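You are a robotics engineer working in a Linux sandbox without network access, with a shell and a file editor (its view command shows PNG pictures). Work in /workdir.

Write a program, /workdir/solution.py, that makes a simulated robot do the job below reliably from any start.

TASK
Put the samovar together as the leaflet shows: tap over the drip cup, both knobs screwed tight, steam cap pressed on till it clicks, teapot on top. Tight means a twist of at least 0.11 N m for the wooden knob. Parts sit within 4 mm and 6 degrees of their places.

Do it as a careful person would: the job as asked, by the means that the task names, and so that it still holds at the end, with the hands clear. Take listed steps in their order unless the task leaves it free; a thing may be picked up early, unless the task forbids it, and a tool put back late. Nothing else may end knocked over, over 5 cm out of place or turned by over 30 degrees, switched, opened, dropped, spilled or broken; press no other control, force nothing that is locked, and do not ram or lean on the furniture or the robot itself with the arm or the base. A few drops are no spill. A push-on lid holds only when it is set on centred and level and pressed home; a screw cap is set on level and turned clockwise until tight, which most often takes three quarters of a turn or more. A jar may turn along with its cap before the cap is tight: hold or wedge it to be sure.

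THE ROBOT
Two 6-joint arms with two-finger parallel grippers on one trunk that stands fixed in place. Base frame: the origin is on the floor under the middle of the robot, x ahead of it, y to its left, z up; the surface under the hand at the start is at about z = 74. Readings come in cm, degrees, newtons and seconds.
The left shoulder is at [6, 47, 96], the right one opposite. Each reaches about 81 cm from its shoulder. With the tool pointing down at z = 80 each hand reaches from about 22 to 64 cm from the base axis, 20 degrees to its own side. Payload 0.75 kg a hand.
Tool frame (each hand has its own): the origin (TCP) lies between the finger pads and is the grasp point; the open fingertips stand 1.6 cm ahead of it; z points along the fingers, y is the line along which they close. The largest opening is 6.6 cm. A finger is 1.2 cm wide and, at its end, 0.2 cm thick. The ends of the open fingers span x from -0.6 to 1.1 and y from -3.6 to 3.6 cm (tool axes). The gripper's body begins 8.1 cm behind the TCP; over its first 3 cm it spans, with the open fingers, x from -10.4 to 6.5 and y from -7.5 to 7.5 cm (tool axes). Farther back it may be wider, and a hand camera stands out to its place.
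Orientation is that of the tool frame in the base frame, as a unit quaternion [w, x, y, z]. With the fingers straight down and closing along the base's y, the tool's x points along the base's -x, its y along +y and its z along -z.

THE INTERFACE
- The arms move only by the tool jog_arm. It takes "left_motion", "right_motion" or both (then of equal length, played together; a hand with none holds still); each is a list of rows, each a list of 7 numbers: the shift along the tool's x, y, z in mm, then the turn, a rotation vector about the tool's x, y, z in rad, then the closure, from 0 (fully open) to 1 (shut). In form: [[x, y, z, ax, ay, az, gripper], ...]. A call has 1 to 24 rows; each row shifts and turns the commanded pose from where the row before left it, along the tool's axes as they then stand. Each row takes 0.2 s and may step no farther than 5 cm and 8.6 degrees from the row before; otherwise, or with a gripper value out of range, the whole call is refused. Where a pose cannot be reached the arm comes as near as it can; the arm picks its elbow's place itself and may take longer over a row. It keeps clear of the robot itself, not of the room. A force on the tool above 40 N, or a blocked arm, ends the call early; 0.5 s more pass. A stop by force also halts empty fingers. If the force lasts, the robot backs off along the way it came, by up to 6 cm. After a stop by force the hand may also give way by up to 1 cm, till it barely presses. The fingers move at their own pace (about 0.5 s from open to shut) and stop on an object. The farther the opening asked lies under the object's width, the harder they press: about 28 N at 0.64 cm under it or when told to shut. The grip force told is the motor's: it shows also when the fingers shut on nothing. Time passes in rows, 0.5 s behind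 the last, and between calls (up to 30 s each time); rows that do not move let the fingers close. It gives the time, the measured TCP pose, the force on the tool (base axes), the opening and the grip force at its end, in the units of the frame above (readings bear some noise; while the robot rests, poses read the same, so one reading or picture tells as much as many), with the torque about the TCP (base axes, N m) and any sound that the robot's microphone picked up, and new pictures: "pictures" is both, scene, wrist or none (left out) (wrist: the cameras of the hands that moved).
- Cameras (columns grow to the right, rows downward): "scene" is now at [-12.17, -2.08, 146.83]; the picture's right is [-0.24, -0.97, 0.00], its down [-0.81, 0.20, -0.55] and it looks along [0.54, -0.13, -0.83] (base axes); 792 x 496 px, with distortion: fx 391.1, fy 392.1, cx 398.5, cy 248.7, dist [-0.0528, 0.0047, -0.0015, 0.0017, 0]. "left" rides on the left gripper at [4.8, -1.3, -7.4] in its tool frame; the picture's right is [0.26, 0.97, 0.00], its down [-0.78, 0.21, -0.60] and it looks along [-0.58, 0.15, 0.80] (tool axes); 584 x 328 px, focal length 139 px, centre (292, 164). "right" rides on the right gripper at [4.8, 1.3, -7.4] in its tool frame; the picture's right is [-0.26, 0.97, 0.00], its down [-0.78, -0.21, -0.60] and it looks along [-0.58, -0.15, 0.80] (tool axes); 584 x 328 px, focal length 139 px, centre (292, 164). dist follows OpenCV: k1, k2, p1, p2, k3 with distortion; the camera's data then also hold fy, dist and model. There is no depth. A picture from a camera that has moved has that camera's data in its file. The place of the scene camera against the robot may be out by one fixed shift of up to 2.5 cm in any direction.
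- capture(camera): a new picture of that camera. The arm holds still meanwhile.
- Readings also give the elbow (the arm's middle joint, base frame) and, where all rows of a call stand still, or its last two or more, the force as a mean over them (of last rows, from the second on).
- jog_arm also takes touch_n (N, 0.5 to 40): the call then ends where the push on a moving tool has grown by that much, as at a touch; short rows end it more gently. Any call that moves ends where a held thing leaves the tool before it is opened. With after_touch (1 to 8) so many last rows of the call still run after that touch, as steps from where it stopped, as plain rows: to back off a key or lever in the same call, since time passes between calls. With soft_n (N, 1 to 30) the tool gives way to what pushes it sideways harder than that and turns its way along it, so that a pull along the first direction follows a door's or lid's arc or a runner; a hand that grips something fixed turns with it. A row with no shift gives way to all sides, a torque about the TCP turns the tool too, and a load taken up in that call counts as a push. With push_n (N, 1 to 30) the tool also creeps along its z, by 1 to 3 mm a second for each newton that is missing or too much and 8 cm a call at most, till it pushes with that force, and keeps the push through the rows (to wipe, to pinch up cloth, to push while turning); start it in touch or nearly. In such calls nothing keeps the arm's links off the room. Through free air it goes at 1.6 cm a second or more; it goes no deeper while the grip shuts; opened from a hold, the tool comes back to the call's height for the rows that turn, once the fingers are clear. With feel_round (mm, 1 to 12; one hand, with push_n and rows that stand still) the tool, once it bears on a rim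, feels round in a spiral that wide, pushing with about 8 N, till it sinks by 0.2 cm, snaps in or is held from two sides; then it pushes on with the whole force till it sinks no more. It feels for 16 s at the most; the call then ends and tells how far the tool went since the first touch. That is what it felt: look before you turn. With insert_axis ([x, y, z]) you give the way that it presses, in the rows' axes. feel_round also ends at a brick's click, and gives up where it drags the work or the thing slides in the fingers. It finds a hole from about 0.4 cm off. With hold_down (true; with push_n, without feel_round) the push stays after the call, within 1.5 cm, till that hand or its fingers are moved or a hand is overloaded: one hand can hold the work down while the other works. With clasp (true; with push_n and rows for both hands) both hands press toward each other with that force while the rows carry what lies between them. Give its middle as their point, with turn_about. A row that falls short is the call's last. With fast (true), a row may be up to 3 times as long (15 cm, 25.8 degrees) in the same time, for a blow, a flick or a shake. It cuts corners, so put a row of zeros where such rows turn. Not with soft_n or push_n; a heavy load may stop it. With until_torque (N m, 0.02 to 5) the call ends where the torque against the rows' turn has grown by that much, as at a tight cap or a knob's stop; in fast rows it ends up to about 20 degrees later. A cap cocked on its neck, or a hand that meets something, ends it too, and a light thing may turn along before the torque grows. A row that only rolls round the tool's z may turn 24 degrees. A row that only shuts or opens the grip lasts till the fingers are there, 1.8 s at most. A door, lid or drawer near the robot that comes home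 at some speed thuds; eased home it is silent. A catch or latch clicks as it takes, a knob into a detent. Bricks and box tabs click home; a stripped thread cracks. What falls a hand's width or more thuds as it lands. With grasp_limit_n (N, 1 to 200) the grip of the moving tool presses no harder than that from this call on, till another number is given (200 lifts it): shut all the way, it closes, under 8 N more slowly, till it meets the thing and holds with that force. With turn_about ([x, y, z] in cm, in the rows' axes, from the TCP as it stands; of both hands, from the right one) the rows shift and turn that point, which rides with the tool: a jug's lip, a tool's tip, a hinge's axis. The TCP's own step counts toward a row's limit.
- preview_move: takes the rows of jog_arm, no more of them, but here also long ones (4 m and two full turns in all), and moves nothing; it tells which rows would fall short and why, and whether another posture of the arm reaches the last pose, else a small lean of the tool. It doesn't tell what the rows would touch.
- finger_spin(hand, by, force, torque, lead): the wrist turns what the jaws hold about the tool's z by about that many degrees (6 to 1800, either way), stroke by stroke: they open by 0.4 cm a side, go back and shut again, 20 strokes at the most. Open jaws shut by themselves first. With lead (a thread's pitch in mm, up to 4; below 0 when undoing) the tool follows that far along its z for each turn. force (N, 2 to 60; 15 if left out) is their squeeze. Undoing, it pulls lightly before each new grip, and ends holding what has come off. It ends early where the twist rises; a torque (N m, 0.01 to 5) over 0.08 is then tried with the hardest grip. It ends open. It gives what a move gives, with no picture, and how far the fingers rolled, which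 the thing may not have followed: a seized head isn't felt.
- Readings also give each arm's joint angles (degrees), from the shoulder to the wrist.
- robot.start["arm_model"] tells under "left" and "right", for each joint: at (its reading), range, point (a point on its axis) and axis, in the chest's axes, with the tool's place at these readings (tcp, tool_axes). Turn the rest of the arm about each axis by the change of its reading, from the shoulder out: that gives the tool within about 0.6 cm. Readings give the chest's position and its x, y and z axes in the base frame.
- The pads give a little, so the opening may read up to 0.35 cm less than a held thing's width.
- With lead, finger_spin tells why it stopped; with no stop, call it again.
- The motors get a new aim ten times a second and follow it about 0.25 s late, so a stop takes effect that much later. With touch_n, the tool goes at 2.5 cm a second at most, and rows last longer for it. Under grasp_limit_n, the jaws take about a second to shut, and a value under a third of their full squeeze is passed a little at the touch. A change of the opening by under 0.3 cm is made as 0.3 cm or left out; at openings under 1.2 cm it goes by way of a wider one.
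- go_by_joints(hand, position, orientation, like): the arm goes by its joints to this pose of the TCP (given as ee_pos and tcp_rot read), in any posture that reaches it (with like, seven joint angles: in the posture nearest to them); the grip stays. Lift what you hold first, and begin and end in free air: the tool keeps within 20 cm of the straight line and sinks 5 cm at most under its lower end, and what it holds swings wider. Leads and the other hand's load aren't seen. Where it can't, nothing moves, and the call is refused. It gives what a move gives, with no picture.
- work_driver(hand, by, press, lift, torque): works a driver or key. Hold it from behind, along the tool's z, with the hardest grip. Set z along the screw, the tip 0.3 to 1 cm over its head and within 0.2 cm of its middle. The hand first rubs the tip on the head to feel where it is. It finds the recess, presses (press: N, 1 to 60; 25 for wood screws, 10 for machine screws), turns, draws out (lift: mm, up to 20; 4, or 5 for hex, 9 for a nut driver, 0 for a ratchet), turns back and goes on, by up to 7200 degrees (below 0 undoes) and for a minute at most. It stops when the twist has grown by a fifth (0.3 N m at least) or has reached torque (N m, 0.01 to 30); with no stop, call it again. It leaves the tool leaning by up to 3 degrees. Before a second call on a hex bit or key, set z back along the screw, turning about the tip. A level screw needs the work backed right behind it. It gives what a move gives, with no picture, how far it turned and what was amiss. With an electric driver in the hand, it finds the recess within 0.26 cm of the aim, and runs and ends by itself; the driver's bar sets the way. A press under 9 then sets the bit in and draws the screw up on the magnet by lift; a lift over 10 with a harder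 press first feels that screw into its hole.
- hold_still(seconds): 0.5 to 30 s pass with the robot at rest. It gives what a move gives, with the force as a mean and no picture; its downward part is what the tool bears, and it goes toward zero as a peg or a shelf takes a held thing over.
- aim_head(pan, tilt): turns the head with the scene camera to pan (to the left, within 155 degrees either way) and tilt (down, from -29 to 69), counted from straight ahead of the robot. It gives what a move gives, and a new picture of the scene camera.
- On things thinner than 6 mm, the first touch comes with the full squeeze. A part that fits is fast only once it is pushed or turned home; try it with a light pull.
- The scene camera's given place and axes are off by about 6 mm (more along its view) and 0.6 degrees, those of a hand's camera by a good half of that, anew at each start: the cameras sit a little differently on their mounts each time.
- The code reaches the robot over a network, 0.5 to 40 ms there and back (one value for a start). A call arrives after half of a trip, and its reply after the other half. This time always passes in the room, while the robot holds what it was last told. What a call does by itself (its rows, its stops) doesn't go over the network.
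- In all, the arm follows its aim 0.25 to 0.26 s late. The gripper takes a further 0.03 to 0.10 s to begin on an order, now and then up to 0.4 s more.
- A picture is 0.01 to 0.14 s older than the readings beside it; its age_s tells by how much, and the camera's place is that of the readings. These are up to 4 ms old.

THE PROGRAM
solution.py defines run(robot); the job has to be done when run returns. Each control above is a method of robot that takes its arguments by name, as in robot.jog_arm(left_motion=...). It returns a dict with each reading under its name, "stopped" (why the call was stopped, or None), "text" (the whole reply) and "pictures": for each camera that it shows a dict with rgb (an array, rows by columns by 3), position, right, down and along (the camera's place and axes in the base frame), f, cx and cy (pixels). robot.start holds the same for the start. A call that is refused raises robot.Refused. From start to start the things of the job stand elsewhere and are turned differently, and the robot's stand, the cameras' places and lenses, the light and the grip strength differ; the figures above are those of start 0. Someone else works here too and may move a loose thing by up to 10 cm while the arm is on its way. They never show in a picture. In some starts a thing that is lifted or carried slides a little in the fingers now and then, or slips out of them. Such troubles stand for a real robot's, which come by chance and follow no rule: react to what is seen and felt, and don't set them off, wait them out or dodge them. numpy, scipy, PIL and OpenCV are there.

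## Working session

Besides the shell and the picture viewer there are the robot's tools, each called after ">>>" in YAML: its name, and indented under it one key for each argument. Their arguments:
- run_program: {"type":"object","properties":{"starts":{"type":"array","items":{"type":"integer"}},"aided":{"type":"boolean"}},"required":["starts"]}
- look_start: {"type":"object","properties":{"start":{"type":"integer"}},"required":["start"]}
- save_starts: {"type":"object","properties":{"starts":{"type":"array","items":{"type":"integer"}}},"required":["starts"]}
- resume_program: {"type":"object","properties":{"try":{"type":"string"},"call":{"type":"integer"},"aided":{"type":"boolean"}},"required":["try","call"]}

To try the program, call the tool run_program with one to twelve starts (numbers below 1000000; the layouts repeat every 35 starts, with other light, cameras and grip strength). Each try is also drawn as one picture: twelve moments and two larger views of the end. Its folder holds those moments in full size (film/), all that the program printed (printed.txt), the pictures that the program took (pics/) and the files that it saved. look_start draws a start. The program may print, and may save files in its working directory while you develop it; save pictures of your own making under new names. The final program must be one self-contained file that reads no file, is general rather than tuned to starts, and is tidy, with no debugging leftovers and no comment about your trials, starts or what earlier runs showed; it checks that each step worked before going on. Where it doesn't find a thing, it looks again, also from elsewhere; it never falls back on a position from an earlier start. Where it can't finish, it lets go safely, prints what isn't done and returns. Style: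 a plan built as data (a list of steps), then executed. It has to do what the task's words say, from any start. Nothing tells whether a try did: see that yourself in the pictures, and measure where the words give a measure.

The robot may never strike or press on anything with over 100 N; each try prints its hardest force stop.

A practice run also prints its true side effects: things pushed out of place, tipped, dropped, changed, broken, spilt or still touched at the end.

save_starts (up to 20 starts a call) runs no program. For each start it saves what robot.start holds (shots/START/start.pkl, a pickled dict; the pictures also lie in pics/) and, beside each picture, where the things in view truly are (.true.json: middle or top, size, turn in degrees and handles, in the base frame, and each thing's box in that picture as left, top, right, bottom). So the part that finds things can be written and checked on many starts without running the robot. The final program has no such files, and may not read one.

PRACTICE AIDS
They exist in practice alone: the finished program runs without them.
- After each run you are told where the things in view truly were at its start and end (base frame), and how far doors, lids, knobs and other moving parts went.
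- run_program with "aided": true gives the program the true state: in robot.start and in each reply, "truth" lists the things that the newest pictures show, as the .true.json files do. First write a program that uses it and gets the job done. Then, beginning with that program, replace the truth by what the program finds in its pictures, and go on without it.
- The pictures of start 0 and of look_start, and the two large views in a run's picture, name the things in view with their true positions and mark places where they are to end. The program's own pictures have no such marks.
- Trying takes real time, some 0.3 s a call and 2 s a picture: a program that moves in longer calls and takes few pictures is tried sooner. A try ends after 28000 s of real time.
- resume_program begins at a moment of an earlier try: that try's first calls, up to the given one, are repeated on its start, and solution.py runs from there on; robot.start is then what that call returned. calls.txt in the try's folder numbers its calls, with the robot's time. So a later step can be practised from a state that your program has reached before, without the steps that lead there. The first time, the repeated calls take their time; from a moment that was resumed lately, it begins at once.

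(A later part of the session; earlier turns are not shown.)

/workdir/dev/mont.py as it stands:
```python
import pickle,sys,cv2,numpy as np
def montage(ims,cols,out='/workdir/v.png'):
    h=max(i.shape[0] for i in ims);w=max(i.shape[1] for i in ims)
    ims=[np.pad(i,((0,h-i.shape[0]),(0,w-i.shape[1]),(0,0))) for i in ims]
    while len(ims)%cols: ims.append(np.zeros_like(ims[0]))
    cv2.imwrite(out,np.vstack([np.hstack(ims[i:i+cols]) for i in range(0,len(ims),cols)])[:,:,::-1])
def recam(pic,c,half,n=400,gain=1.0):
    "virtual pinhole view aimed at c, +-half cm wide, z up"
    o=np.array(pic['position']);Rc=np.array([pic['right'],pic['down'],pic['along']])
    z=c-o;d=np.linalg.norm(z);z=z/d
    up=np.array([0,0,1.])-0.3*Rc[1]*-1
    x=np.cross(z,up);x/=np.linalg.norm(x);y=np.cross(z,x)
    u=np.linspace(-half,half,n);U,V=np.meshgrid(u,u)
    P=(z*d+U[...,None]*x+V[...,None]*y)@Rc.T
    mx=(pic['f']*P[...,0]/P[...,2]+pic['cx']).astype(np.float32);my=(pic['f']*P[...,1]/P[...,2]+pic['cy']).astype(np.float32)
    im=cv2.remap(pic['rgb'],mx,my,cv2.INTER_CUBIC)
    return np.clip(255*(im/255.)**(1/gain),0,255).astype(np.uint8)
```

```bash
cd /workdir/dev/src; cat 85_planner.py
```

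```text
# ---------------------------------------------------------------- planner
# A hold is a hand with one of a part's grips. Costs tell how awkward a hold is; inf where it can't be had.

Leg = namedtuple('Leg', 'cost hand grips grip goal final')
NO_LEG = Leg(np.inf, *[None] * 5)
RELAY_COST = 4.
RELAY_WEIGHTS = {'urn': 3, 'tap key': 2, 'ring lid': 1.5}
MOST_TORQUE = 11.2  # N m with which the shoulder still lifts
BORNE_IN_SLIDING = 4.5  # N
STUD_REACH, EASY_REACH = 54., 61.
PLACES = np.random.default_rng(0).uniform((22, -56, -180), (60, 56, 180), (1800, 3))


def reach_costs(hand, tools, rise, opening, load):
    """For an arm that comes straight down to each tool pose."""
    balls, tilts = hand_balls(opening), np.degrees(np.arccos(np.clip(-tools[..., 2, 2], -1, 1)))
    handy = (abs(tools[..., 2, 1]) < .14) & (tilts < 60)
    handy[handy] = (tools[handy][:, 2, :3] @ balls[:, :3].T - balls[:, 3]).min(1, initial=0) + tools[handy][:, 2, 3] > TABLE + .05
    joints = solve(hand, np.array([tools[handy], raised(tools[handy], rise)]))
    slack = leeway(joints).min(0)
    costs = np.full(tilts.shape, np.inf)
    costs[handy] = (np.where(slack > 3, 2.5 * np.exp(-slack / 7), np.inf) + .5 * (tilts[handy] / 40) ** 2
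                    + .2 * (joints[0, :, 3] / 45) ** 2)
    if load > BORNE_IN_SLIDING:
        excess = torques(hand, joints[0], load)[:, 1] - MOST_TORQUE
        costs[handy] += np.where(excess < 0, 3 * np.exp(excess / .4), np.inf)
    return costs


def room_costs(hand, tools, rise, opening, things):
    """For the open hand that comes straight down to each tool pose among things."""
    joints = solve(hand, np.array([raised(tools, height) for height in np.linspace(0, rise, 3)]))
    points, radii = arm_balls(hand, joints, hand_balls(opening))
    gaps = clearance(points, radii, things, False, 2.5).min(0)
    return np.where((gaps > .1) & (clearance(points[0], radii, []) > .05), 3 * np.exp(-gaps / .6), np.inf)


def swing_costs(hand, tools, others):
    """A slanted hand that rolls far between two poses tilts its load on the way, and a heavy one swings in the fingers."""
    roll = solve(hand, tools)[..., 3::2].sum(-1) - solve(hand, others)[..., 3::2].sum(-1)
    tilts = np.degrees(np.arccos(np.clip(-tools[..., 2, 2], -1, 1)))
    return np.where(tilts * (1 - np.cos(np.radians(roll) / 2)) > 13, np.inf, 0)


def heavy(name):
    return PARTS[name].grips[0].load > BORNE_IN_SLIDING


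def carrying_costs(name, poses, other):
    """The costs by pose and hold of carrying a part between each pose and the other one."""
    if not heavy(name):
        return np.zeros((len(poses), 1))
    return np.hstack([swing_costs(hand, poses[:, None] @ grips.tools, other @ grips.tools)
                      for hand, grips in itertools.product(HANDS, PARTS[name].grips)])


def holds(name):
    return [(hand, grips, tool) for hand in HANDS for grips in PARTS[name].grips for tool in grips.tools]


def holding_costs(name, poses, things=None, rise=0., most_load=np.inf):
    """The costs by the part's pose, its turn and the hold. Without things, only the reach counts."""
    turned, tables = poses[:, None] @ turn(Z, PARTS[name].turns), []
    for hand, grips in itertools.product(HANDS, PARTS[name].grips):
        tools, height = turned[:, :, None] @ grips.tools, max(rise, grips.rise)
        costs = reach_costs(hand, tools, height, grips.opening, min(grips.load, most_load))
        if things is not None and np.isfinite(costs).any():
            costs[np.isfinite(costs)] += room_costs(hand, tools[np.isfinite(costs)], height, grips.opening, things)
        tables.append(costs)
    return np.concatenate(tables, -1)


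def seating_costs(name, seat, things):
    costs = holding_costs(name, seat[None], things, STEPS[name].depth + 2.5)[0]
    if STEPS[name].finish == 'screw':
        costs[:, [tool[2, 2] > -.999 for _, _, tool in holds(name)]] = np.inf
    return costs


def cheapest_route(stops, ends):
    """The cost, the first hold and the rows of the cheapest way on from row 0.

    For each place, stops holds the costs by hold, and ends the cost of going from there straight to the seat.
    """
    worth = ends
    for _ in range(3):
        arrivals = stops + RELAY_COST + worth[:, None]
        departures = stops + arrivals[1:].min(0)
        worth = np.minimum(ends, departures.min(1))
    rows = [0]
    while worth[rows[-1]] < ends[rows[-1]]:
        rows.append(1 + arrivals[1:, departures[rows[-1]].argmin()].argmin())
    return worth[0], departures[0].argmin(), rows


def make_leg(name, cost, hold, picks, puts, goal, final):
    """The leg with this hold, turned as suits best at its two ends."""
    hand, grips, tool = holds(name)[hold]
    first, last = (PARTS[name].turns[costs[:, hold].argmin()] for costs in (picks, puts))
    return Leg(cost, hand, grips, turn(Z, first) @ tool, goal @ turn(Z, last - first), final)


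def slid(start, end, shares):
    step = between(start, end) * [1, 1, 0, 0, 0, 1]
    return np.array([nudge(start, step * share) for share in shares])


def gaps_to(name, poses, things, enough=4.):
    """How near a part would come to things in each of these poses."""
    balls = shape_balls(PARTS[name].shape)
    return clearance(apply(poses, balls[:, :3]), balls[:, 3], things, False, enough)


def stacked(name, site):
    """Where a part ends if the foot stands at site."""
    step = STEPS[name]
    return site if step.onto is None else stacked(step.onto, site) @ shift(step.seat)


class Planner(Surveyor):
    """Chooses where the samovar is built, and how each part gets there."""

    def __init__(self, robot):
        super().__init__(robot)
        self.site, self.done = None, []

    def loose(self):
        return [name for name in STEPS if name not in self.done]

    def seat(self, name):
        """Where a part is to end, reckoned from what is in place under it."""
        step = STEPS[name]
        if step.onto is None:
            return self.site
        return (self.belief.pose(step.onto) if step.onto in self.done else self.seat(step.onto)) @ shift(step.seat)

    def table_margins(self, points):
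        """How far inside the table's edges, and ahead of the platform, each set of points lies."""
        sides = unit(np.roll(self.table, -1, 0) - self.table)
        inward = np.c_[-sides[:, 1], sides[:, 0]]
        margins = (points[..., :2] @ inward.T - (self.table * inward).sum(1)).min(-1)
        return np.minimum(margins, points[..., 0] - PLATFORM_FRONT).min(-1)

    def standing_costs(self, name, poses):
        """A part's base has to be on the table, and the rest of it had better be over it."""
        points = shape_balls(PARTS[name].shape)[:, :3]
        whole = apply(poses, points)
        firm, ahead = self.table_margins(whole[..., points[:, 1] > -6.5, :]) > 1, whole[..., 0].min(-1) - PLATFORM_FRONT
        costs = .4 * np.maximum(-self.table_margins(whole), 0) + np.maximum(2 - ahead, 0)
        return np.where(firm & (ahead > 1), costs, np.inf)

    def sliding_costs(self, name, goals, room):
        """What it takes to slide a part to each goal and to clear so much room round it."""
        paths = np.array([slid(self.belief.pose(name), goal, np.linspace(.1, 1, 8)) for goal in goals])
        costs = self.standing_costs(name, paths[:, 2:]).max(1)
        costs[norm(goals - self.belief.pose(name), axis=(1, 2)) < .01] = 0
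        for other, (shape, pose) in zip(self.known, self.things()):
            if other != name:
                swept = gaps_to(name, paths, [(shape, pose)]).min(1) < 1.5
                covered = norm(goals[:, :2, 3] - pose[:2, 3], axis=1) < room + shape.radius
                weight = RELAY_WEIGHTS.get(other, 1) if other in self.loose() else 20
                costs += RELAY_COST * weight * (swept | covered & (other not in ('ash pan', 'grate', 'urn', 'leaflet'))) * (shape is not KNOB)
        return costs

    def building_cost(self, site, picks):
        """What it takes to bring all parts onto a foot at this site."""
        cost, things = 0, self.things(STEPS) + [(FOOT, site)]
        for name in list(STEPS)[1:]:
            puts = seating_costs(name, stacked(name, site), things).min(0)
            own_side = np.repeat(np.isfinite(picks[name]).reshape(2, -1).any(1), len(puts) // 2)
            relay = RELAY_COST * (RELAY_WEIGHTS.get(name, 1) + ~own_side * (.8 if 'knob' in name else .2)) + min(picks[name].min(), 5)
            cost += (np.minimum(picks[name], relay) + puts).min()
            things = things + [(PARTS[name].shape, stacked(name, site))]
            if np.isinf(cost):
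                break
        return cost

    def pair_knobs(self, site):
        """Give each knob the stud on its side."""
        knobs = [step.part for step in PLAN if step.finish == 'screw' and step.part in self.loose()]
        sides = np.array([(self.belief.pose(name)[1, 3], stacked(name, site)[1, 3]) for name in knobs])
        if len(knobs) == 2 and np.diff(sides, axis=0).prod() < 0:
            self.belief.swap(*knobs)

    def choose_site(self):
        """Choose the place for the foot at which all can be done with the least ado. False: it stands there."""
        start = self.belief.pose('foot')
        grid = np.array(list(itertools.product(np.arange(27, 52.), np.arange(-24, 25., 2), range(-165, 166, 15))))
        sites = np.vstack([start[None], placed_at(grid + [0, 0, heading(start[:3, 0])], UPRIGHT)])
        shoulders = np.array([SHOULDERS[hand][:2] for hand in HANDS])
        reaches = norm(apply(sites, np.c_[STUDS + [SOCKET], [0] * 3])[..., None, :2] - shoulders, axis=-1).min(-1)
        effort = np.r_[0, 5 + norm(grid[:, :2] - start[:2, 3], axis=1) / 10 + abs(grid[:, 2]) / 9]
        effort += np.exp((reaches - STUD_REACH - [0, 0, 4]) / .7).sum(1)
        guess = self.standing_costs('foot', sites)
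        for name in list(STEPS)[1:]:
            shoulder = shoulders[norm(shoulders - self.belief.pose(name)[:2, 3], axis=1).argmin()]
            excess = norm(sites[:, :2, 3] - shoulder, axis=1) - EASY_REACH + 4 * (name == 'urn')
            guess += np.clip(excess / 2, 0, RELAY_COST) * RELAY_WEIGHTS.get(name, 1)
        best = np.union1d(np.argsort(effort + guess)[:400], 0)
        guess[best] -= self.standing_costs('foot', sites[best]).clip(0, 99)
        effort[best] += self.sliding_costs('foot', sites[best], 13)
        self.pair_knobs(start)
        picks = {name: holding_costs(name, self.belief.pose(name)[None], self.things(STEPS))[0].min(0) for name in STEPS}
        costs = {}
        for k in [0, *best[np.argsort((effort + guess)[best])][:60]]:
            if len(costs) < 14 or np.isinf(min(costs.values())):
                costs[k] = effort[k] + self.building_cost(sites[k], picks)
        if np.isinf(min(costs.values())):
            raise Trouble('no place on the table is fit to build on')
        self.site = sites[min(costs, key=costs.get)]
        self.pair_knobs(self.site)
        return min(costs, key=costs.get) > 0

    def lifting_place(self, name):
        """A place nearby from which a heavy part can be lifted; None if it can be where it stands."""
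        if not heavy(name):
            return None
        start = self.belief.pose(name)
        steps = np.array([(0, 0, 0)] + list(itertools.product(range(-12, 1, 2), range(-8, 9, 2), [0])))
        goals = np.array([shift(step) @ start for step in steps])
        costs = holding_costs(name, goals).min((1, 2))
        costs[1:] += 2 + norm(steps[1:], axis=1) / 10 + self.sliding_costs(name, goals[1:], -np.inf)
        return goals[costs.argmin()] if costs.argmin() else None

    def spots(self, name):
        """Free places on the table for a part, standing upright or as it rests now, and what speaks against each."""
        pose = self.belief.pose(name)
        poses = placed_at(PLACES, UPRIGHT)
        if lean(pose) > 30:
            poses[::3] = placed_at(PLACES[::3], shift(-pose[:2, 3], 0) @ pose)
        margins = self.table_margins(apply(poses, shape_balls(PARTS[name].shape)[:, :3]))
        gaps = np.minimum(gaps_to(name, poses, self.things([name]), 8), margins)
        costs = 2 * np.exp(-gaps / 3) + norm(poses[:, :3, 3] - pose[:3, 3], axis=1) / 150
        return poses[gaps > 2][:400], costs[gaps > 2][:400]

    def next_leg(self, name, without=(), keep_clear=()):
        """The first leg of the cheapest way to a part's seat.

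        The last leg is planned for the time when the part's turn comes, and starts outside keep_clear.
        """
        earlier = list(itertools.takewhile(lambda other: other != name, self.loose()))
        built = [(PARTS[other].shape, self.seat(other)) for other in earlier]
        now, then = self.things([name, *without]), self.things([name, *without, *earlier]) + built
        puts = seating_costs(name, self.seat(name), self.things(self.loose()) + built if earlier else now)

        def last_legs(poses, costs):
            gaps = gaps_to(name, poses, built + list(keep_clear))[:, None]
            crowding = np.where(gaps > 1.2, 3 * np.exp((1.2 - gaps) / .7), np.inf)
            return costs.min(1) + carrying_costs(name, poses, self.seat(name)) + puts.min(0) + crowding

        start = self.belief.pose(name)[None]
        picks = holding_costs(name, start, then)
        direct = last_legs(start, picks).min()
        last = make_leg(name, direct, last_legs(start, picks).argmin(), picks[0], puts, self.seat(name), True)
        if direct < RELAY_COST + puts.min() + 2 or np.isinf(puts.min()):
            return last if np.isfinite(direct) else NO_LEG
        spots, drawbacks = self.spots(name)
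        spots, drawbacks = np.vstack([start, spots]), np.r_[0, drawbacks]
        stops = holding_costs(name, spots) + drawbacks[:, None, None] / 2
        ends, unsure, rows = last_legs(spots, stops).min(1), set(range(len(spots))), [0]
        swings = carrying_costs(name, spots, start)
        while unsure & set(rows):
            for row in unsure & set(rows):
                stops[row] = holding_costs(name, spots[row, None], now)[0] + drawbacks[row] / 2
                ends[row] = last_legs(spots[row, None], holding_costs(name, spots[row, None], then) + drawbacks[row] / 2).min()
                unsure.remove(row)
            cost, hold, rows = cheapest_route(stops.min(1) + swings, ends)
        if len(rows) > 1:
            return make_leg(name, cost, hold, stops[0], stops[rows[1]], spots[rows[1]], False)
        return last if np.isfinite(direct) else NO_LEG

    def slide_leg(self, name, goal, without=()):
        """The leg that slides a part as far toward a goal as one grip allows."""
        start, around = self.belief.pose(name), self.things([name, *without])
        for share in (1, .7, .5, .3):
            path = slid(start, goal, np.linspace(0, share, 5))
            worst = holding_costs(name, path, around, most_load=BORNE_IN_SLIDING).max(0)
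            if worst.min() < 6:
                break
        return make_leg(name, worst.min(), worst.min(0).argmin(), worst, worst, path[-1], share == 1)

    def leg_aside(self, name, leg):
        """The leg to a free place on the table for a part that is in the hand."""
        spots, costs = self.spots(name)
        tools = spots @ leg.grip
        costs += reach_costs(leg.hand, tools, leg.grips.rise, leg.grips.opening, leg.grips.load)
        if heavy(name):
            costs += swing_costs(leg.hand, tools, self.arms[leg.hand].tool)
        near = np.isfinite(costs)
        if near.any():
            costs[near] += room_costs(leg.hand, tools[near], leg.grips.rise, leg.grips.opening, self.things([name]))
        if np.isinf(costs.min(initial=np.inf)):
            raise Trouble(f'no room to put the {name} down')
        return leg._replace(goal=spots[costs.argmin()], final=False)

    def blocker(self, name, plan):
        """A loose part that has to go before plan(without) finds a leg for this one, if there is any."""
        here = self.belief.pose(name)[:3, 3]
        others = sorted(set(self.loose()) - {name, 'foot'},
                        key=lambda other: norm(self.belief.pose(other)[:3, 3] - here) - PARTS[other].shape.radius)
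        for count, other in enumerate(others[:4], 1):
            if np.isfinite(plan(others[:count]).cost):
                return other
        return None
```

```bash
cd /workdir/dev/src; cat 90_hands.py
```

```text
# ---------------------------------------------------------------- handling

POKES = np.array([(0, 0)] * 2 + [turn(Z, angle)[:2, 0] * .27 for angle in (0, 180, 60, 240, 120, 300)]
                 + [turn(Z, angle)[:2, 0] * .48 for angle in range(30, 390, 60)])
ON_TABLE, HELD_BY = spread(50, .03, .2, 500), spread(.2, 50, 500, 500)
RELEASE_HEIGHTS = {'drop': .35, 'rest': .1, 'centre': .1, 'stand': -.15}  # cm over the seat
THREAD, PITCH = .6, .1  # cm that a knob goes down while it is screwed on, and in one turn
STROKE = 170.  # degrees that the wrist rolls either way
FREE_TURN, MOST_TURN = 1950, 2900  # degrees
RISING, TIGHT = .04, .155  # N m beyond the wrist's friction
LEAN_PER_TWIST = 1.8  # cm for a N m
SCREW_PUSH = 1.5  # N
HARDEST_PRESS = 28.  # N
SHUT = .12  # cm of opening under which the fingers are empty


class Worker(Planner):
    """Picks parts up, carries them and sets them down, looking before each touch."""

    def __init__(self, robot):
        super().__init__(robot)
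        self.held, self.fastened = None, []

    def forget(self, name):
        """Give up what is believed of a part, so that it is searched for anew."""
        self.belief.hang(name, None)
        self.known = [other for other in self.known if other != name]

    def check(self, hand, name):
        """Look, and insist that a part on the table is about where it was believed."""
        before = self.belief.pose(name)
        if not self.look(hand, name) and not self.belief.parents[name]:
            self.forget(name)
            raise Trouble(f'the {name} does not show where it was')
        moved = between(before, self.belief.pose(name))
        if norm(moved[:2]) > 2 or norm(moved[3:]) > .2:
            raise Trouble(f'the {name} has moved')

    def grasp(self, name, leg):
        arm, grips, belief = self.arms[leg.hand], leg.grips, self.belief

        def tool(height=0.):
            return raised(belief.pose(name) @ leg.grip, height)

        if self.missing():
            raise Trouble('lost sight of ' + ', '.join(self.missing()))
        arm.set_fingers(grips.opening)
        self.go(leg.hand, belief.readings_for(leg.hand, tool(grips.rise + 1)))
        self.check(leg.hand, name)
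        arm.glide(tool(grips.rise - 2))
        self.check(leg.hand, name)
        arm.settle(tool(grips.rise - 2), PAD, across=.13, up=.3)
        arm.glide(tool(.1))
        arm.settle(tool(), PAD, across=.15, tries=6)
        say('  pick', name, leg.hand, 'miss', between(arm.tool, tool()), arm.joints, true_gap(self, name))  #dev
        arm.bear(0)
        width = arm.set_fingers(0)
        say('  width', width)  #dev
        if not max(grips.width - .6, SHUT) < width < grips.width + 1:
            self.forget(name)
            raise Trouble(f'the fingers missed the {name}')
        belief.hang(name, leg.hand)
        belief.loosen(name, spread(.15, .1, 1.5, 1.5))

    def drag(self, name, leg):
        """Slide or turn a part where it stands, bearing some of its weight."""
        arm, belief, under = self.arms[leg.hand], self.belief, self.belief.parents[name]
        place = inv(belief.pose(under)) @ leg.goal
        self.grasp(name, leg)
        leg = leg._replace(goal=belief.pose(under) @ place)
        arm.bear(min(leg.grips.load, BORNE_IN_SLIDING))
        for share in (0, .8, .5):
            behind = (arm.aim - arm.aims_for(arm.joints)) * [1, 0, 0, 1, 0, 1] * share
            step = between(belief.pose(name), leg.goal)
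            count = int(max(norm(step[:2]), 15 * abs(step[5])) / .6) + 2
            poses = slid(belief.pose(name), leg.goal, np.arange(1, count + 1) / count) @ inv(belief.offsets[name])
            for piece in np.array_split(poses, count // 12 + 1):
                arm.send(arm.aims_for(np.array([belief.readings_for(leg.hand, pose) for pose in piece])) + behind)
                say('  drag', between(leg.goal, belief.pose(name)) * [1, 1, 1, 57, 57, 57], self.reply[leg.hand + '_width'], self.reply[leg.hand + '_contact_force'])  #dev
        belief.loosen(name, spread(.1, .1, 1, 2) if under else spread(.4, .2, 1, 6))
        self.let_go(name, leg, under)
        self.look(leg.hand, name)
        say('  dragged', between(leg.goal, belief.pose(name)) * [1, 1, 1, 57, 57, 57], true_gap(self, name))  #dev

    def lift(self, name, leg):
        arm, belief = self.arms[leg.hand], self.belief
        lifted, self.held = raised(arm.tool, 3), (name, leg)
        belief.loads[leg.hand] = leg.grips.load
        arm.bear(leg.grips.load)
        for _ in range(3):
            if arm.tool[2, 3] < lifted[2, 3] - .7:
                arm.glide(lifted)
        point = apply(belief.pose(name) @ leg.grip, PAD[None])[0]
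        belief.gauge(name, leg.hand, point, arm.tool[:3, 1], (arm.tool[:3, 3] - point) @ arm.tool[:3, 1], .04)
        self.watch(leg.hand, name, 0)
        say('  in hand', between(inv(leg.grip), belief.offsets[name]) * [1, 1, 1, 57, 57, 57], true_gap(self, name))  #dev

    def watch(self, hand, name, creep):
        """Look at a held part, which may have crept by about so much in the fingers."""
        self.belief.loosen(name, self.play(name, creep, 10 * creep))
        if self.look(hand, name) is False:
            say('UNSEEN in hand', name)  #dev

    def lower(self, hand, name, goal, depth):
        """Lower the held part till it is nearly in a seat that is depth deep, trying round about if it lands on the rim."""
        arm, belief = self.arms[hand], self.belief

        def tool(height, aside=(0, 0)):
            return shift(aside, height) @ goal() @ inv(belief.offsets[name])

        def above():
            return belief.pose(name)[2, 3] - goal()[2, 3]

        def poke(aside, with_look):
            if with_look:
                arm.glide(tool(depth + 1))
                self.watch(hand, name, .03)
            hover = arm.before_dip(tool(depth, aside), .5)
            arm.glide(hover)
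            good = arm.settle(hover, belief.offsets[name][:3, 3], across=.07 if depth else .3, up=.2)
            if depth:
                arm.dip(above() - depth + .5)
            say('  poke', aside, good, between(goal(), belief.pose(name)) * [1, 1, 1, 57, 57, 57], true_gap(self, name))  #dev

        if not depth:
            return poke((0, 0), True)
        on_rim = None
        if depth < .5:
            poke(.6 * unit(goal()[:2, 3] - belief.pose(STEPS[name].onto)[:2, 3]), True)
            belief.gauge(name, STEPS[name].onto, belief.pose(name)[:3, 3], Z, depth - above(), .02)
            on_rim = arm.joints
        for count, aside in enumerate(POKES):
            poke(aside, count % 3 == 0)
            sunk = depth - above() if on_rim is None else belief.tool(hand, on_rim)[0][2, 3] - arm.tool[2, 3]
            say(f'  sunk {sunk:.2f}')  #dev
            if sunk > min(.33, .55 * depth):
                break
        else:
            raise Trouble(f'the {name} does not go in')
        for _ in range(int(2.5 * depth)):
            if above() > .85:
                arm.glide(tool(max(above() - .7, .5), aside), free=False)
        if above() > 1:
            raise Trouble(f'the {name} sticks')

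    def fasten(self, name):
        """Take it as known that a part is fixed on its seat."""
        self.held = None
        self.belief.enter(name, shift(STEPS[name].seat), spread(.02, .04, .2, .1), STEPS[name].onto)

    def screw(self, name, leg, free_turn):
        """Turn a knob on its stud: by whole strokes for free_turn degrees, then little by little till it is tight.

        The twist would turn the lid along, so the hand leans the other way as it grows.
        """
        arm, lid = self.arms[leg.hand], self.belief.pose(STEPS[name].onto)
        self.fasten(name)
        arm.bear(-SCREW_PUSH)
        against = unit(np.cross(Z, arm.tool[:3, 3] - lid[:3, 3]))
        leaning = np.linalg.solve(jacobian(chain(leg.hand, arm.joints)), np.r_[against, 0, 0, 0])
        stud, easy, turned, twists, twist = arm.tool[:3, 3], arm.aim, 0, [], 0
        while twist < TIGHT:
            if turned > MOST_TURN:
                self.belief.hang(name, leg.hand)
                self.held = name, leg
                raise Trouble(f'the {name} does not get tight')
            if arm.aim[5] > STROKE - (60 if twist > RISING else 5):
                arm.send(np.r_[easy[:5], arm.aim[5] - 7 * twist][None])
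                arm.set_fingers(leg.grips.width + .8)
                arm.roll(-STROKE)
                easy = arm.lowered(arm.aim, PITCH * (twist < RISING))
                arm.send(easy[None])
                arm.set_fingers(0)
            step = min(STROKE - arm.aim[5], 3 if twist > RISING else max(free_turn - turned, 6))
            if step > 6:
                arm.roll(arm.aim[5] + step, until_torque=2 * TIGHT)
            else:
                arm.send(np.r_[(easy + leaning * LEAN_PER_TWIST * twist * (twist > RISING))[:5], arm.aim[5] + step][None])
            turned += step
            easy = easy + leaning * ((stud - arm.tool[:3, 3]) @ against) * min(step / 60, .6)
            twists.append(self.reply[leg.hand + '_wrist_torque'][2])
            twist = np.mean(twists[-3:]) - min(np.median(twists), .05)
            if twist > RISING or step > 6: say(f'  TURN {turned:.0f} {twists[-1]} {twist:.3f}', self.reply[leg.hand + '_contact_force'], arm.tool[:3, 3] - self.belief.pose(name)[:3, 3])  #dev
        self.fastened.append(name)

    def press(self, name, leg, snaps):
        """Push a cap down, little by little, till a snap is heard."""
        arm = self.arms[leg.hand]
        free, forces = arm.aims_for(arm.joints), []
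        while self.snaps == snaps:
            forces.append(arm.send(np.array([arm.lowered(arm.aim, .2)] * 3))[leg.hand + '_mean force'][2])
            say('  press', forces[-1], arm.tool[2, 3])  #dev
            if self.snaps == snaps and (forces[-1] > HARDEST_PRESS or len(forces) > 16):
                arm.send(np.linspace(arm.aim, free, 4))
                raise Trouble(f'the {name} does not click')
        self.fasten(name)
        self.fastened.append(name)

    def let_go(self, name, leg, onto):
        arm, belief = self.arms[leg.hand], self.belief
        self.held = None
        if belief.parents[name] == leg.hand:
            belief.hang(name, onto)
            belief.loosen(name, spread(.2, .15, 2, 1))
        else:
            belief.loosen(onto, spread(.1, .02, .2, 5))
            belief.loosen('urn', spread(.05, .02, .2, 2))
            belief.pin(name, leg.hand, shift((arm.tool @ inv(leg.grip) - belief.pose(name))[:3, 3]) @ belief.pose(name), HELD_BY)
        if onto is None:
            belief.pin(name, None, leg.goal, ON_TABLE)
        belief.loads[leg.hand] = 0
        arm.bear(0)
        arm.set_fingers(min(self.reply[leg.hand + '_width'] + 1.1, leg.grips.opening))
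        say('  opened', between(belief.pose(name) @ leg.grip, arm.tool) * [1, 1, 1, 57, 57, 57])  #dev
        arm.glide(raised(arm.tool, leg.grips.rise), pace=.5, free=False)

    def deliver(self, name, leg):
        """Take the held part to the leg's end, and leave it there."""
        arm, belief, snaps = self.arms[leg.hand], self.belief, self.snaps
        step = STEPS[name] if leg.final else Step(name, None, None, 0., 'stand')
        place, thread = inv(belief.pose(step.onto)) @ leg.goal, THREAD * (step.finish == 'screw')

        def goal():
            return belief.pose(step.onto) @ raised(place, thread)

        self.go(leg.hand, belief.readings_for(leg.hand, raised(goal() @ inv(belief.offsets[name]), step.depth + 2.5)))
        self.watch(leg.hand, name, .1)
        self.lower(leg.hand, name, goal, step.depth - thread)
        if step.finish == 'screw':
            self.screw(name, leg, FREE_TURN)
        elif step.finish == 'press':
            self.press(name, leg, snaps)
        else:
            arm.dip(belief.pose(name)[2, 3] - goal()[2, 3] - RELEASE_HEIGHTS[step.finish], resistance=3)
        say('  down', between(goal(), belief.pose(name)) * [1, 1, 1, 57, 57, 57])  #dev
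        self.let_go(name, leg, step.onto)
        seen = self.look(leg.hand, step.onto if name in self.fastened else name)
        say('  placed', name, seen, between(goal(), belief.pose(name)) * [1, 1, 1, 57, 57, 57], true_gap(self, name))  #dev
        if leg.final and PARTS[name].turns == ANY_TURN:
            belief.offsets[name] = belief.offsets[name] @ turn(Z, -heading(belief.offsets[name][:3, 0]))

    def screw_on(self, name, leg):
        """Finish a knob that was left on its stud."""
        self.grasp(name, leg)
        self.screw(name, leg, 0)
        self.let_go(name, leg, STEPS[name].onto)
        self.look(leg.hand, STEPS[name].onto)

    def carry(self, name, leg):
        """Take a part along one leg of its way. A wide one will hide its seat, so that is looked at first."""
        say('LEG', name, leg.hand, f'cost {leg.cost:.1f}', leg.final, self.belief.pose(name)[:3, 3].round(), '->', leg.goal[:3, 3].round(), f'yaw {heading(leg.goal[:3, 0]):.0f} lean {lean(leg.goal):.0f} tilt {180 - lean(leg.goal @ leg.grip):.0f}')  #dev
        onto = STEPS[name].onto if leg.final else None
        place = inv(self.belief.pose(onto)) @ leg.goal
        if onto and PARTS[name].shape.radius > 6 and not self.belief.parents[name]:
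            self.go(leg.hand, self.belief.readings_for(leg.hand, raised(leg.goal @ leg.grip, STEPS[name].depth + 1)))
            self.look(leg.hand)
        self.grasp(name, leg)
        self.lift(name, leg)
        self.deliver(name, leg._replace(goal=self.belief.pose(onto) @ place))

    def recover(self):
        """After trouble: get both hands empty and clear of all things."""
        for hand, arm in self.arms.items():
            name, leg = self.held if self.held and self.held[1].hand == hand else (None, None)
            width = self.reply[hand + '_width']
            if name and width < max(leg.grips.width - .6, SHUT):
                self.held = None
            if not (name and self.held):
                for rider in [child for child, parent in self.belief.parents.items() if parent == hand and child in PARTS]:
                    self.forget(rider)
                self.belief.loads[hand] = arm.load = 0
                if arm.closure == 1:
                    arm.set_fingers(min(width + 1.5, WIDEST))
            if clearance(*arm_balls(hand, arm.joints, hand_balls(width)), self.things()) < 2 or arm.adrift:
                arm.glide(raised(arm.tool, 6), free=False)
            if name and self.held:
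                self.deliver(name, self.leg_aside(name, leg))
```

```bash
cd /workdir/dev/src; cat 95_job.py; cat ../devhooks.py ../main.py ../build.sh ../f.sh ../brief.sh ../ck.sh
```

```text
# ---------------------------------------------------------------- the job

TRIES = 6
ELBOW_ROOM = Shape(20, [], [(0, 0, 13, 0, 20)])


class Builder(Worker):
    """Carries out the steps of the plan."""

    def unblock(self, name, plan, keep_clear, depth):
        """Move aside a part that leaves plan no room for this one. False: there is none."""
        other = self.blocker(name, plan) if depth < 2 else None
        if other:
            self.stage(other, keep_clear + [(ELBOW_ROOM, shift(self.belief.pose(name)[:2, 3], TABLE))], depth + 1)
        return bool(other)

    def stage(self, name, keep_clear, depth=0, insist=True):
        """Move a part till it can be taken straight to its seat when its turn comes; returns that last leg."""
        def plan(without=()):
            return self.next_leg(name, without, keep_clear)

        for _ in range(6):
            leg = plan()
            if leg.final or np.isinf(leg.cost) and not insist:
                return leg
            if np.isfinite(leg.cost):
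                self.carry(name, leg)
            elif self.lifting_place(name) is not None:
                self.slide(name, self.lifting_place(name), keep_clear, depth)
            elif not self.unblock(name, plan, keep_clear, depth):
                break
        raise Trouble(f'no way leads the {name} to its seat')

    def stage_all(self, name, path, keep_clear):
        """Clear a part's path, and make sure that it will put no other part out of reach."""
        for other in self.loose():
            pose = self.belief.pose(other)
            if other not in (name, 'foot'):
                in_the_way = gaps_to(name, path, [(PARTS[other].shape, pose)]).min() < 1.2
                self.stage(other, keep_clear, insist=in_the_way or name != 'foot')

    def slide(self, name, goal, keep_clear=(), depth=0):
        def plan(without=()):
            return self.slide_leg(name, goal, without)

        path = slid(self.belief.pose(name), goal, np.linspace(0, 1, 16))
        keep_clear = list(keep_clear) + [(PARTS[name].shape, pose) for pose in path]
        if depth == 0:
            self.stage_all(name, path, keep_clear)
        for _ in range(4):
            leg = plan()
            if np.isfinite(leg.cost):
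                say('SLIDE', name, leg.hand, f'cost {leg.cost:.1f}', leg.final, self.belief.pose(name)[:3, 3], f'yaw {heading(self.belief.pose(name)[:3, 0]):.0f} ->', leg.goal[:3, 3], f'yaw {heading(leg.goal[:3, 0]):.0f} tilt {180 - lean(leg.goal @ leg.grip):.0f}')  #dev
                return self.drag(name, leg)
            if not self.unblock(name, plan, keep_clear, depth):
                break
        raise Trouble(f'no room to take hold of the {name}')

    def set_up(self, name):
        """Slide the foot till it stands where both hands can build on it."""
        for _ in range(7):
            if not self.choose_site():
                return
            self.slide(name, self.site)
        raise Trouble(f'the {name} does not follow')

    def bring(self, name):
        if name == 'urn':
            self.stage_all(name, self.seat(name)[None], [])
        on_its_stud = STEPS[name].finish == 'screw' and self.belief.parents[name] == STEPS[name].onto
        (self.screw_on if on_its_stud else self.carry)(name, self.stage(name, []))

    def seated(self, name):
        """Whether a part is down on its seat, however it is turned."""
        step = STEPS[name]
        if self.belief.parents[name] != step.onto or step.finish in ('screw', 'press'):
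            return name in self.fastened
        if step.finish == 'centre':
            for hand in HANDS:
                self.park(hand)
            self.look('scene')
        offset = inv(self.seat(name)) @ self.belief.pose(name)
        say('  misfit', name, between(np.eye(4), offset) * [1, 1, 1, 57, 57, 57], true_gap(self, name))  #dev
        if offset[2, 3] > .45 or lean(offset) > 4.5 or norm(offset[:2, 3]) > 1.2:
            return False
        self.belief.pin(name, step.onto, self.seat(name), spread(50 if step.finish == 'centre' else .15, .05, 1, 500))
        return True

    def better_pose(self, name, strictness):
        """Where a seated part ought to be; None if it is there within this share of what the task allows."""
        pose, turns = self.belief.pose(name), PARTS[name].turns
        offset = inv(self.seat(name)) @ pose
        askew = 0 if turns == ANY_TURN else min(wrap(heading(offset[:3, 0]) - np.array(turns)), key=abs)
        aside = (self.seat(name) - pose)[:2, 3] * (STEPS[name].finish == 'centre')
        if abs(askew) > 6 * strictness or norm(aside) > .4 * strictness:
            return nudge(pose, np.r_[aside, 0, 0, 0, -np.radians(askew)])
        return None

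    def put(self, name):
        """Bring a part to its seat, and set it right there."""
        self.done = [other for other in self.done if other != name]
        for strictness in (.55, .55, .65, .8, 1):
            if not self.seated(name):
                self.bring(name)
            elif self.better_pose(name, strictness) is not None:
                self.slide(name, self.better_pose(name, strictness), depth=2)
            else:
                return self.done.append(name)
        raise Trouble(f'the {name} does not sit well')

    def do(self, step):
        if self.missing():
            self.survey()
        if step.finish == 'slide':
            self.set_up(step.part)
            self.done.append(step.part)
            return
        for name in (step.part, *step.disturbs):
            self.put(name)

    def attempt(self, step):
        """Carry out a step, mending what goes wrong on the way. False: it can't be done."""
        for tries in range(TRIES):
            try:
                if tries:
                    self.recover()
                checkpoint(self, step)  #dev
                self.do(step)
                return True
            except Trouble as trouble:
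                say('TROUBLE', trouble)  #dev
                print(f'{step.part}: {trouble}')
        return False

    def withdraw(self):
        """End with both hands empty and parked."""
        for _ in range(TRIES):
            try:
                self.recover()
                for hand in HANDS:
                    self.park(hand)
                return
            except Trouble as trouble:
                print(f'withdrawing: {trouble}')


def run(robot):
    builder = Builder(robot)
    builder.wake()
    for step in PLAN:
        if not builder.attempt(step):
            break
    builder.withdraw()
    undone = builder.loose()
    print('Not done: ' + ', '.join(undone) if undone else 'The samovar is put together.')
import pickle,sys,traceback
np.set_printoptions(precision=2,suppress=True,linewidth=200)
LOG=[];VIEWS=[];TRUTH={}
TN={'samovar foot':'foot','ash pan':'ash pan','iron grate':'grate','samovar urn':'urn','tap key':'tap key','ring lid':'ring lid','wooden knob':'knob','steam cap':'steam cap','samovar crown':'crown','small teapot':'teapot','small teapot lid':'teapot lid','key block':'key block'}
TOFF={'foot':[0,5.9,0],'urn':[0,3.8,0],'teapot':[-.1,0,0]}
TH={'foot':6.2,'ash pan':2,'grate':2.8,'urn':17.8,'tap key':6.3,'ring lid':3.4,'knob':3.6,'steam cap':2.1,'crown':4.5,'teapot':7.9,'teapot lid':3.3,'key block':2.2}
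def say(*a):
    with open('say.txt','a') as f: print(f'[{len(LOG)}]',*a,file=f)
def tpose(t):
    n=TN[t['name']]
    if t['tilt']>45: return shift(t['centre'])@turn(Z,t['yaw'])@turn(Y,t['tilt'])@shift(0,0,-TH[n]/2)
    return shift(t['centre'])@turn(Z,t['yaw'])@shift(TOFF.get(n,[0,0,0]))@shift(0,0,-TH[n]/2)
def record(rig,control,arguments):
    r=rig.reply;LOG.append((control,arguments if control!='jog_arm' else None,{**{k:v for k,v in r.items() if k!='arm_model'},'aims':{h:a.aim for h,a in getattr(rig,'arms',{}).items()}}))
    if r['stopped']: say('STOPPED',control,r['stopped'])
    for l in r['text'].split('\n'):
        if 'sound' in l or 'hear' in l or 'microphone' in l: say('SOUND',l)
def record_shot(rig,shot):
    rig.reply={**rig.reply,**shot};record(rig,'capture',None)
def true_of(rig,name):
    n='knob' if 'knob' in name else name
    c=[t for t in rig.reply.get('truth',[]) if TN.get(t['name'])==n]
    if c: return min(c,key=lambda t:norm(tpose(t)[:3,3]-rig.belief.pose(name)[:3,3]))
def overlay(p,shape,pose,n=300,screens=()):
    half=max(shape.radius,shape.height/2)*1.15+.8
    c=pose[:3,3]+pose[:3,2]*shape.height*.6;o=p.pose[:3,3]
    z=unit(c-o);d=norm(c-o);x=unit(np.cross(p.pose[:3,1],z));y=np.cross(z,x)
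    u=np.linspace(-half,half,n);U,V=np.meshgrid(u,u)
    im=cv2.remap(p.rgb,p.project(c+U[...,None]*x+V[...,None]*y).astype(np.float32),None,cv2.INTER_CUBIC)
    im=np.clip(255*(np.maximum(im,0)/255)**.75,0,255).astype(np.uint8)
    P,px,nr,ti=placed_marks(p,shape,pose,screens)
    if len(P):
        off,pl=edge_offsets(p,px,nr,ti,1.5,.7)
        for Q,a,b in zip(P-o,off,pl):
            uv=(np.array([Q@x,Q@y])/(Q@z)*d/half+1)*(n-1)/2
            cv2.circle(im,tuple(np.rint(np.clip(uv,-999,999)*4).astype(int)),5,(0,0,255) if b>.3 and abs(a)<.7 else (255,0,0),-1,cv2.LINE_AA,2)
    return im
def trace_spot(rig,picture,camera,name,shape,screens,pose,step,share,seen,count,surprise,good):
    t=true_of(rig,name) if name not in HANDS else None
    d=norm(pose[:3,3]-picture.pose[:3,3])
    say('    spot',name.ljust(11),'ok ' if good else 'BAD',f'd{d:.0f} sh{share:.2f} n{seen}/{count} sur{surprise:.1f}',step[:3],np.degrees(step[3:]).round(1),'' if t is None else f"true-fit {tpose(t)[:3,3]-pose[:3,3]} yaw {wrap(t['yaw']-heading(pose[:3,0])):.0f} tilt {t['tilt']}")
    VIEWS.append((len(LOG),name,camera,picture.pose.copy(),pose.copy(),[(n,rig.belief.pose(n)) for n in rig.known if n!=name],good,share))
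def dump():
    pickle.dump((LOG,VIEWS),open('log.pkl','wb'))
def true_gap(w,name):
    t=true_of(w,name)
    if not t: return ''
    return f"TRUE z {t['foot_top_z']} c {t['centre']} tilt {t['tilt']} yaw {t['yaw']} belief-err {w.belief.pose(name)[:3,3]-tpose(t)[:3,3]}"
def checkpoint(w,step):
    say('STEP',step.part,'t',w.reply['time'])
    st={k:v for k,v in w.__dict__.items() if k not in ('robot','arms','reply')}
    arms={h:{k:v for k,v in a.__dict__.items() if k not in ('call','belief')} for h,a in w.arms.items()}
    with open(f'ck{len(LOG)}.pkl','wb') as f: pickle.dump(({**st,'belief':w.belief.__dict__,'held':None},arms,step.part),f)
def restore(robot,path):
    st,arms,part=pickle.loads(path);w=Builder.__new__(Builder);w.__dict__.update(st);w.belief=Belief.__new__(Belief);w.belief.__dict__.update(st['belief'])
    w.robot,w.reply=robot,robot.start;w.arms={h:Arm(h,w.call,w.belief) for h in HANDS}
    for h in HANDS: w.arms[h].__dict__.update(arms[h])
    return w,part
_run=run
def run(robot):
    try:
        if globals().get('CK'):
            w,part=restore(robot,CK)
            for step in PLAN[list(STEPS).index(part):list(STEPS).index(globals().get('LAST','teapot lid'))+1]:
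                if not w.attempt(step): break
            w.withdraw()
        else:
            if globals().get('LAST'): del PLAN[list(STEPS).index(LAST)+1:]
            _run(robot)
    except Exception as e:
        say(traceback.format_exc());print('ERR',repr(e))
    dump()
#!/bin/bash
# dev build: all modules + hooks + optional experiment file
cd /workdir/dev
{ for f in src/*.py; do cat $f; echo; echo; done; cat devhooks.py; [ -n "$1" ] && cat "$@"; } > /workdir/solution.py
python3 -c "import ast;ast.parse(open('/workdir/solution.py').read())"
#!/bin/bash
# f.sh RUNDIR from to [regex of spot lines to keep]
awk -v a=$2 -v b=$3 '{n=substr($1,2,length($1)-2)+0; if(n>=a&&n<=b)print}' /workdir/runs/$1/say.txt | grep -v "inch" | sed -E 's/TRUE z \[[^]]*\] //; s/ +/ /g; s/\[ /[/g' | awk -v k="${4:-zzzz}" '$2!="spot" || $0~("spot (" k ")")' | cut -c1-${5:-180}
#!/bin/bash
# brief.sh RUN [extra pattern]: key lines of each start of a run
for d in /workdir/runs/$1*; do echo "== $(basename $d)"; grep -E "TROUBLE|STOPPED|VANISHED|UNSEEN|Error|SOUND${2:+|$2}" $d/say.txt | sed -E 's/TRUE z \[[^]]*\] //; s/ +/ /g; s/\[ /[/g' | cut -c1-${3:-150}; done
#!/bin/bash
# ck.sh RUNDIR N [LAST]: last.py that restores checkpoint N
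python3 - "$@" <<'P'
import sys,base64,zlib
b=base64.b64encode(zlib.compress(open(f'/workdir/runs/{sys.argv[1]}/ck{sys.argv[2]}.pkl','rb').read())).decode()
open('/workdir/dev/last.py','w').write(f"import base64,zlib\nLOG.extend([None]*{sys.argv[2]})\nCK=zlib.decompress(base64.b64decode('{b}'))\n"+(f"LAST={sys.argv[3]!r}\n" if len(sys.argv)>3 else ''))
P
```

```bash
cd /workdir/runs; ls | tail -15; for s in 103 106; do echo == $s; ls 027_start$s | head -20; tail -n 5 027_start$s/printed.txt | cut -c1-200; tail -n 4 027_start$s/say.txt | cut -c1-200; tail -n 3 027_start$s/calls.txt | cut -c1-200; done; free -m; df -h /workdir | tail -1
```

```text
024_start75
025_start72
026_start72
027_start101
027_start102
027_start103
027_start104
027_start105
027_start106
027_start108
027_start109
027_start110
027_start111
027_start113
027_start117
== 103
calls.txt
ck3.pkl
film
film.png
pics
printed.txt
say.txt
solution.py
[13]     spot crown       ok  d41 sh0.80 n99/99 sur0.4 [-0.05  0.05 -0.01] [-0.1 -0.2 -0. ] true-fit [ 0.67 -0.29 -0.04] yaw -179 tilt 0
[13]     spot grate       ok  d37 sh0.90 n49/49 sur0.6 [-0.02  0.09 -0.02] [-0.1  0.1 -0.1] true-fit [ 0.42 -0.41  0.02] yaw 173 tilt 0
[13]     twin teapot 35.0604293351707
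[13]     twin ring lid 35.708755456075
11 28.7 s capture
12 34.4 s jog_arm
13 34.4 s capture
== 106
calls.txt
ck3.pkl
film
film.png
pics
printed.txt
say.txt
solution.py
[13]     spot teapot lid  ok  d36 sh0.69 n61/61 sur0.3 [-0.07 -0.06  0.  ] [ 0. -0.  0.] true-fit [ 0.05 -0.05 -0.06] yaw -70 tilt 0
[13]     spot grate       ok  d40 sh0.95 n49/49 sur0.7 [-0.03 -0.06 -0.11] [ 0.  -0.2  0.1] true-fit [-0.02 -0.    0.11] yaw 163 tilt 0
[13]     spot crown       ok  d46 sh0.79 n99/99 sur0.8 [-0.09 -0.08 -0.03] [ 0.  -0.4 -0. ] true-fit [ 0.36 -0.14 -0.02] yaw -162 tilt 0
[13]     twin teapot 33.998534266816385
11 31.4 s capture
12 37.1 s jog_arm
13 37.1 s capture
               total        used        free      shared  buff/cache   available
Mem:            3984         351        3562          13         297        3632
Swap:              0           0           0
/dev/vda        252G  4.1G   78G   6% /
```

```bash
cd /workdir/dev; cat paper.py pp.sh; cat lib.py | head -40
```

```text
exec(open('lib.py').read())
import time
def say(*a): pass
def checkpoint(*a): pass
class Fake:
    def __init__(s,n): s.start=pickle.load(open(f'/workdir/shots/{n}/start.pkl','rb'))
class B(Builder):
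    def carry(s,name,leg):
        s.log.append(f"{name[-4:] if 'lid' not in name else name[0]+'lid'}{leg.hand[0].upper()}{'' if leg.final else '~'}")
        s.belief.enter(name,inv(s.belief.pose(STEPS[name].onto))@leg.goal if leg.final else leg.goal,np.eye(6)*1e-6,STEPS[name].onto if leg.final else None)
        if leg.final:
            s.fastened.append(name)
            if PARTS[name].turns==ANY_TURN: s.belief.offsets[name]=shift(STEPS[name].seat)
    def drag(s,name,leg): s.log.append(f'slide-{name}');s.belief.enter(name,leg.goal,np.eye(6)*1e-6)
    def park(s,h): pass
    def look(s,*a): pass
import json
for n in map(int,sys.argv[1:]):
    t0=time.time();w=B(Fake(n));w.log=[];k=0;T={}
    for f in sorted(glob.glob(f'/workdir/shots/{n}/pics/*.true.json')):
        d=json.load(open(f));d=d if isinstance(d,list) else next(v for v in d.values() if isinstance(v,list))
        for t in d: T[t['name']+str(t['centre'])]=t
    for t in T.values():
        m=TN.get(t['name'])
        if m=='knob': m=('first knob','second knob')[k];k+=1
        if m: w.belief.enter(m,tpose(t),np.eye(6)*1e-6);w.known.append(m)
        elif t['name']=='leaflet': w.belief.enter('leaflet',shift(t['centre'][:2],74)@turn(Z,t['yaw']),np.eye(6)*1e-6);w.known.append('leaflet')
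    if w.missing(): print(n,'missing',w.missing());continue
    x=w.belief.pose('key block')[0,3]-11;w.table=np.array([[x,-62],[90,-62],[90,62],[x,62]],float)
    try:
        for st in PLAN: w.do(st)
        print(n,'OK',len(w.log),*[l for l in w.log if '~' in l or 'slide' in l],f'{time.time()-t0:.0f}s',flush=True)
    except Trouble as e: print(n,'FAIL',e,*w.log,flush=True)
export OMP_NUM_THREADS=1 OPENBLAS_NUM_THREADS=1; (python3 paper.py $1 $(seq 0 2 34) > /tmp/p0 2>/tmp/e0 & python3 paper.py $1 $(seq 1 2 34) > /tmp/p1 2>/tmp/e1; wait); sort -n /tmp/p0 /tmp/p1 | cut -c1-330; tail -n 4 /tmp/e0 /tmp/e1
import glob,sys
for f in sorted(glob.glob('/workdir/dev/src/*.py'))+['/workdir/dev/devhooks.py']: exec(compile(open(f).read(),f,'exec'))
from mont import montage
def say(*a): pass
SH={n:(KNOB if n=='knob' else PARTS[n].shape) for n in TN.values()}
def load(run):
    d=glob.glob(f'/workdir/runs/{run}*')[0];return pickle.load(open(d+'/log.pkl','rb'))
def mask(p,tool,w):
    for hull, side in itertools.product(FINGER_HULLS, (1, -1)):
        c=apply(tool,(np.array(hull)+Y*w/2)*[1,side,1]);cv2.fillConvexPoly(p.free,cv2.convexHull(np.clip(p.project(c),-3e3,3e3).astype(np.int32)),0)
    p.free=cv2.erode(p.free,np.ones((5,5)));p.free[285:]=0
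def truecam(r,h,P0,mount,skip=()):
    p=Picture(r['pictures'][h],P0.copy());mask(p,P0@inv(mount),r[h+'_width'])
    A=[(SH[TN[t['name']]],tpose(t),t) for t in r['truth'] if t['name'] in TN]
    T=[(s,g) for s,g,t in A if t['tilt'] in (0,92) and norm(g[:3,3]-P0[:3,3])<60 and TN[t['name']] not in skip]
    def marks():
        L=[placed_marks(p,s,g,[(a,b) for a,b,_ in A if b is not g]) for s,g in T];return [np.concatenate(x) for x in zip(*L)]
    if not T or len(marks()[0])<60: return None
    for reach,blur in ((9,2.5),(7,2.),(5,1.5),(4,1.5),(3,1.),(2,.7),(1.5,.7),(1.5,.7)):
        P,px,nr,ti=marks();off,pl=edge_offsets(p,px,nr,ti,reach,blur);J=-pixel_slopes(p,P,nr,p.pose[:3,3]);e=off*.4
        for _ in range(5):
            w=pl/(1+(e/(.3*reach))**2)**2;H=J.T*w@J+np.diag([1,1,1,300,300,300]);d=np.linalg.solve(H,J.T*w@off);e=off-J@d
        p.pose=nudge(p.pose,d)
    return p.pose,(pl*np.exp(-(e/.8)**2)).mean(),len(P),H
def mounts(LOGV,start):
    r=pickle.load(open(f'/workdir/shots/{start%35}/start.pkl','rb'))
    M={}
    for i,name,camera,cp,pose,_,_,_ in LOGV:
        if name in HANDS: M[name]=inv(pose)@cp
    return M
```

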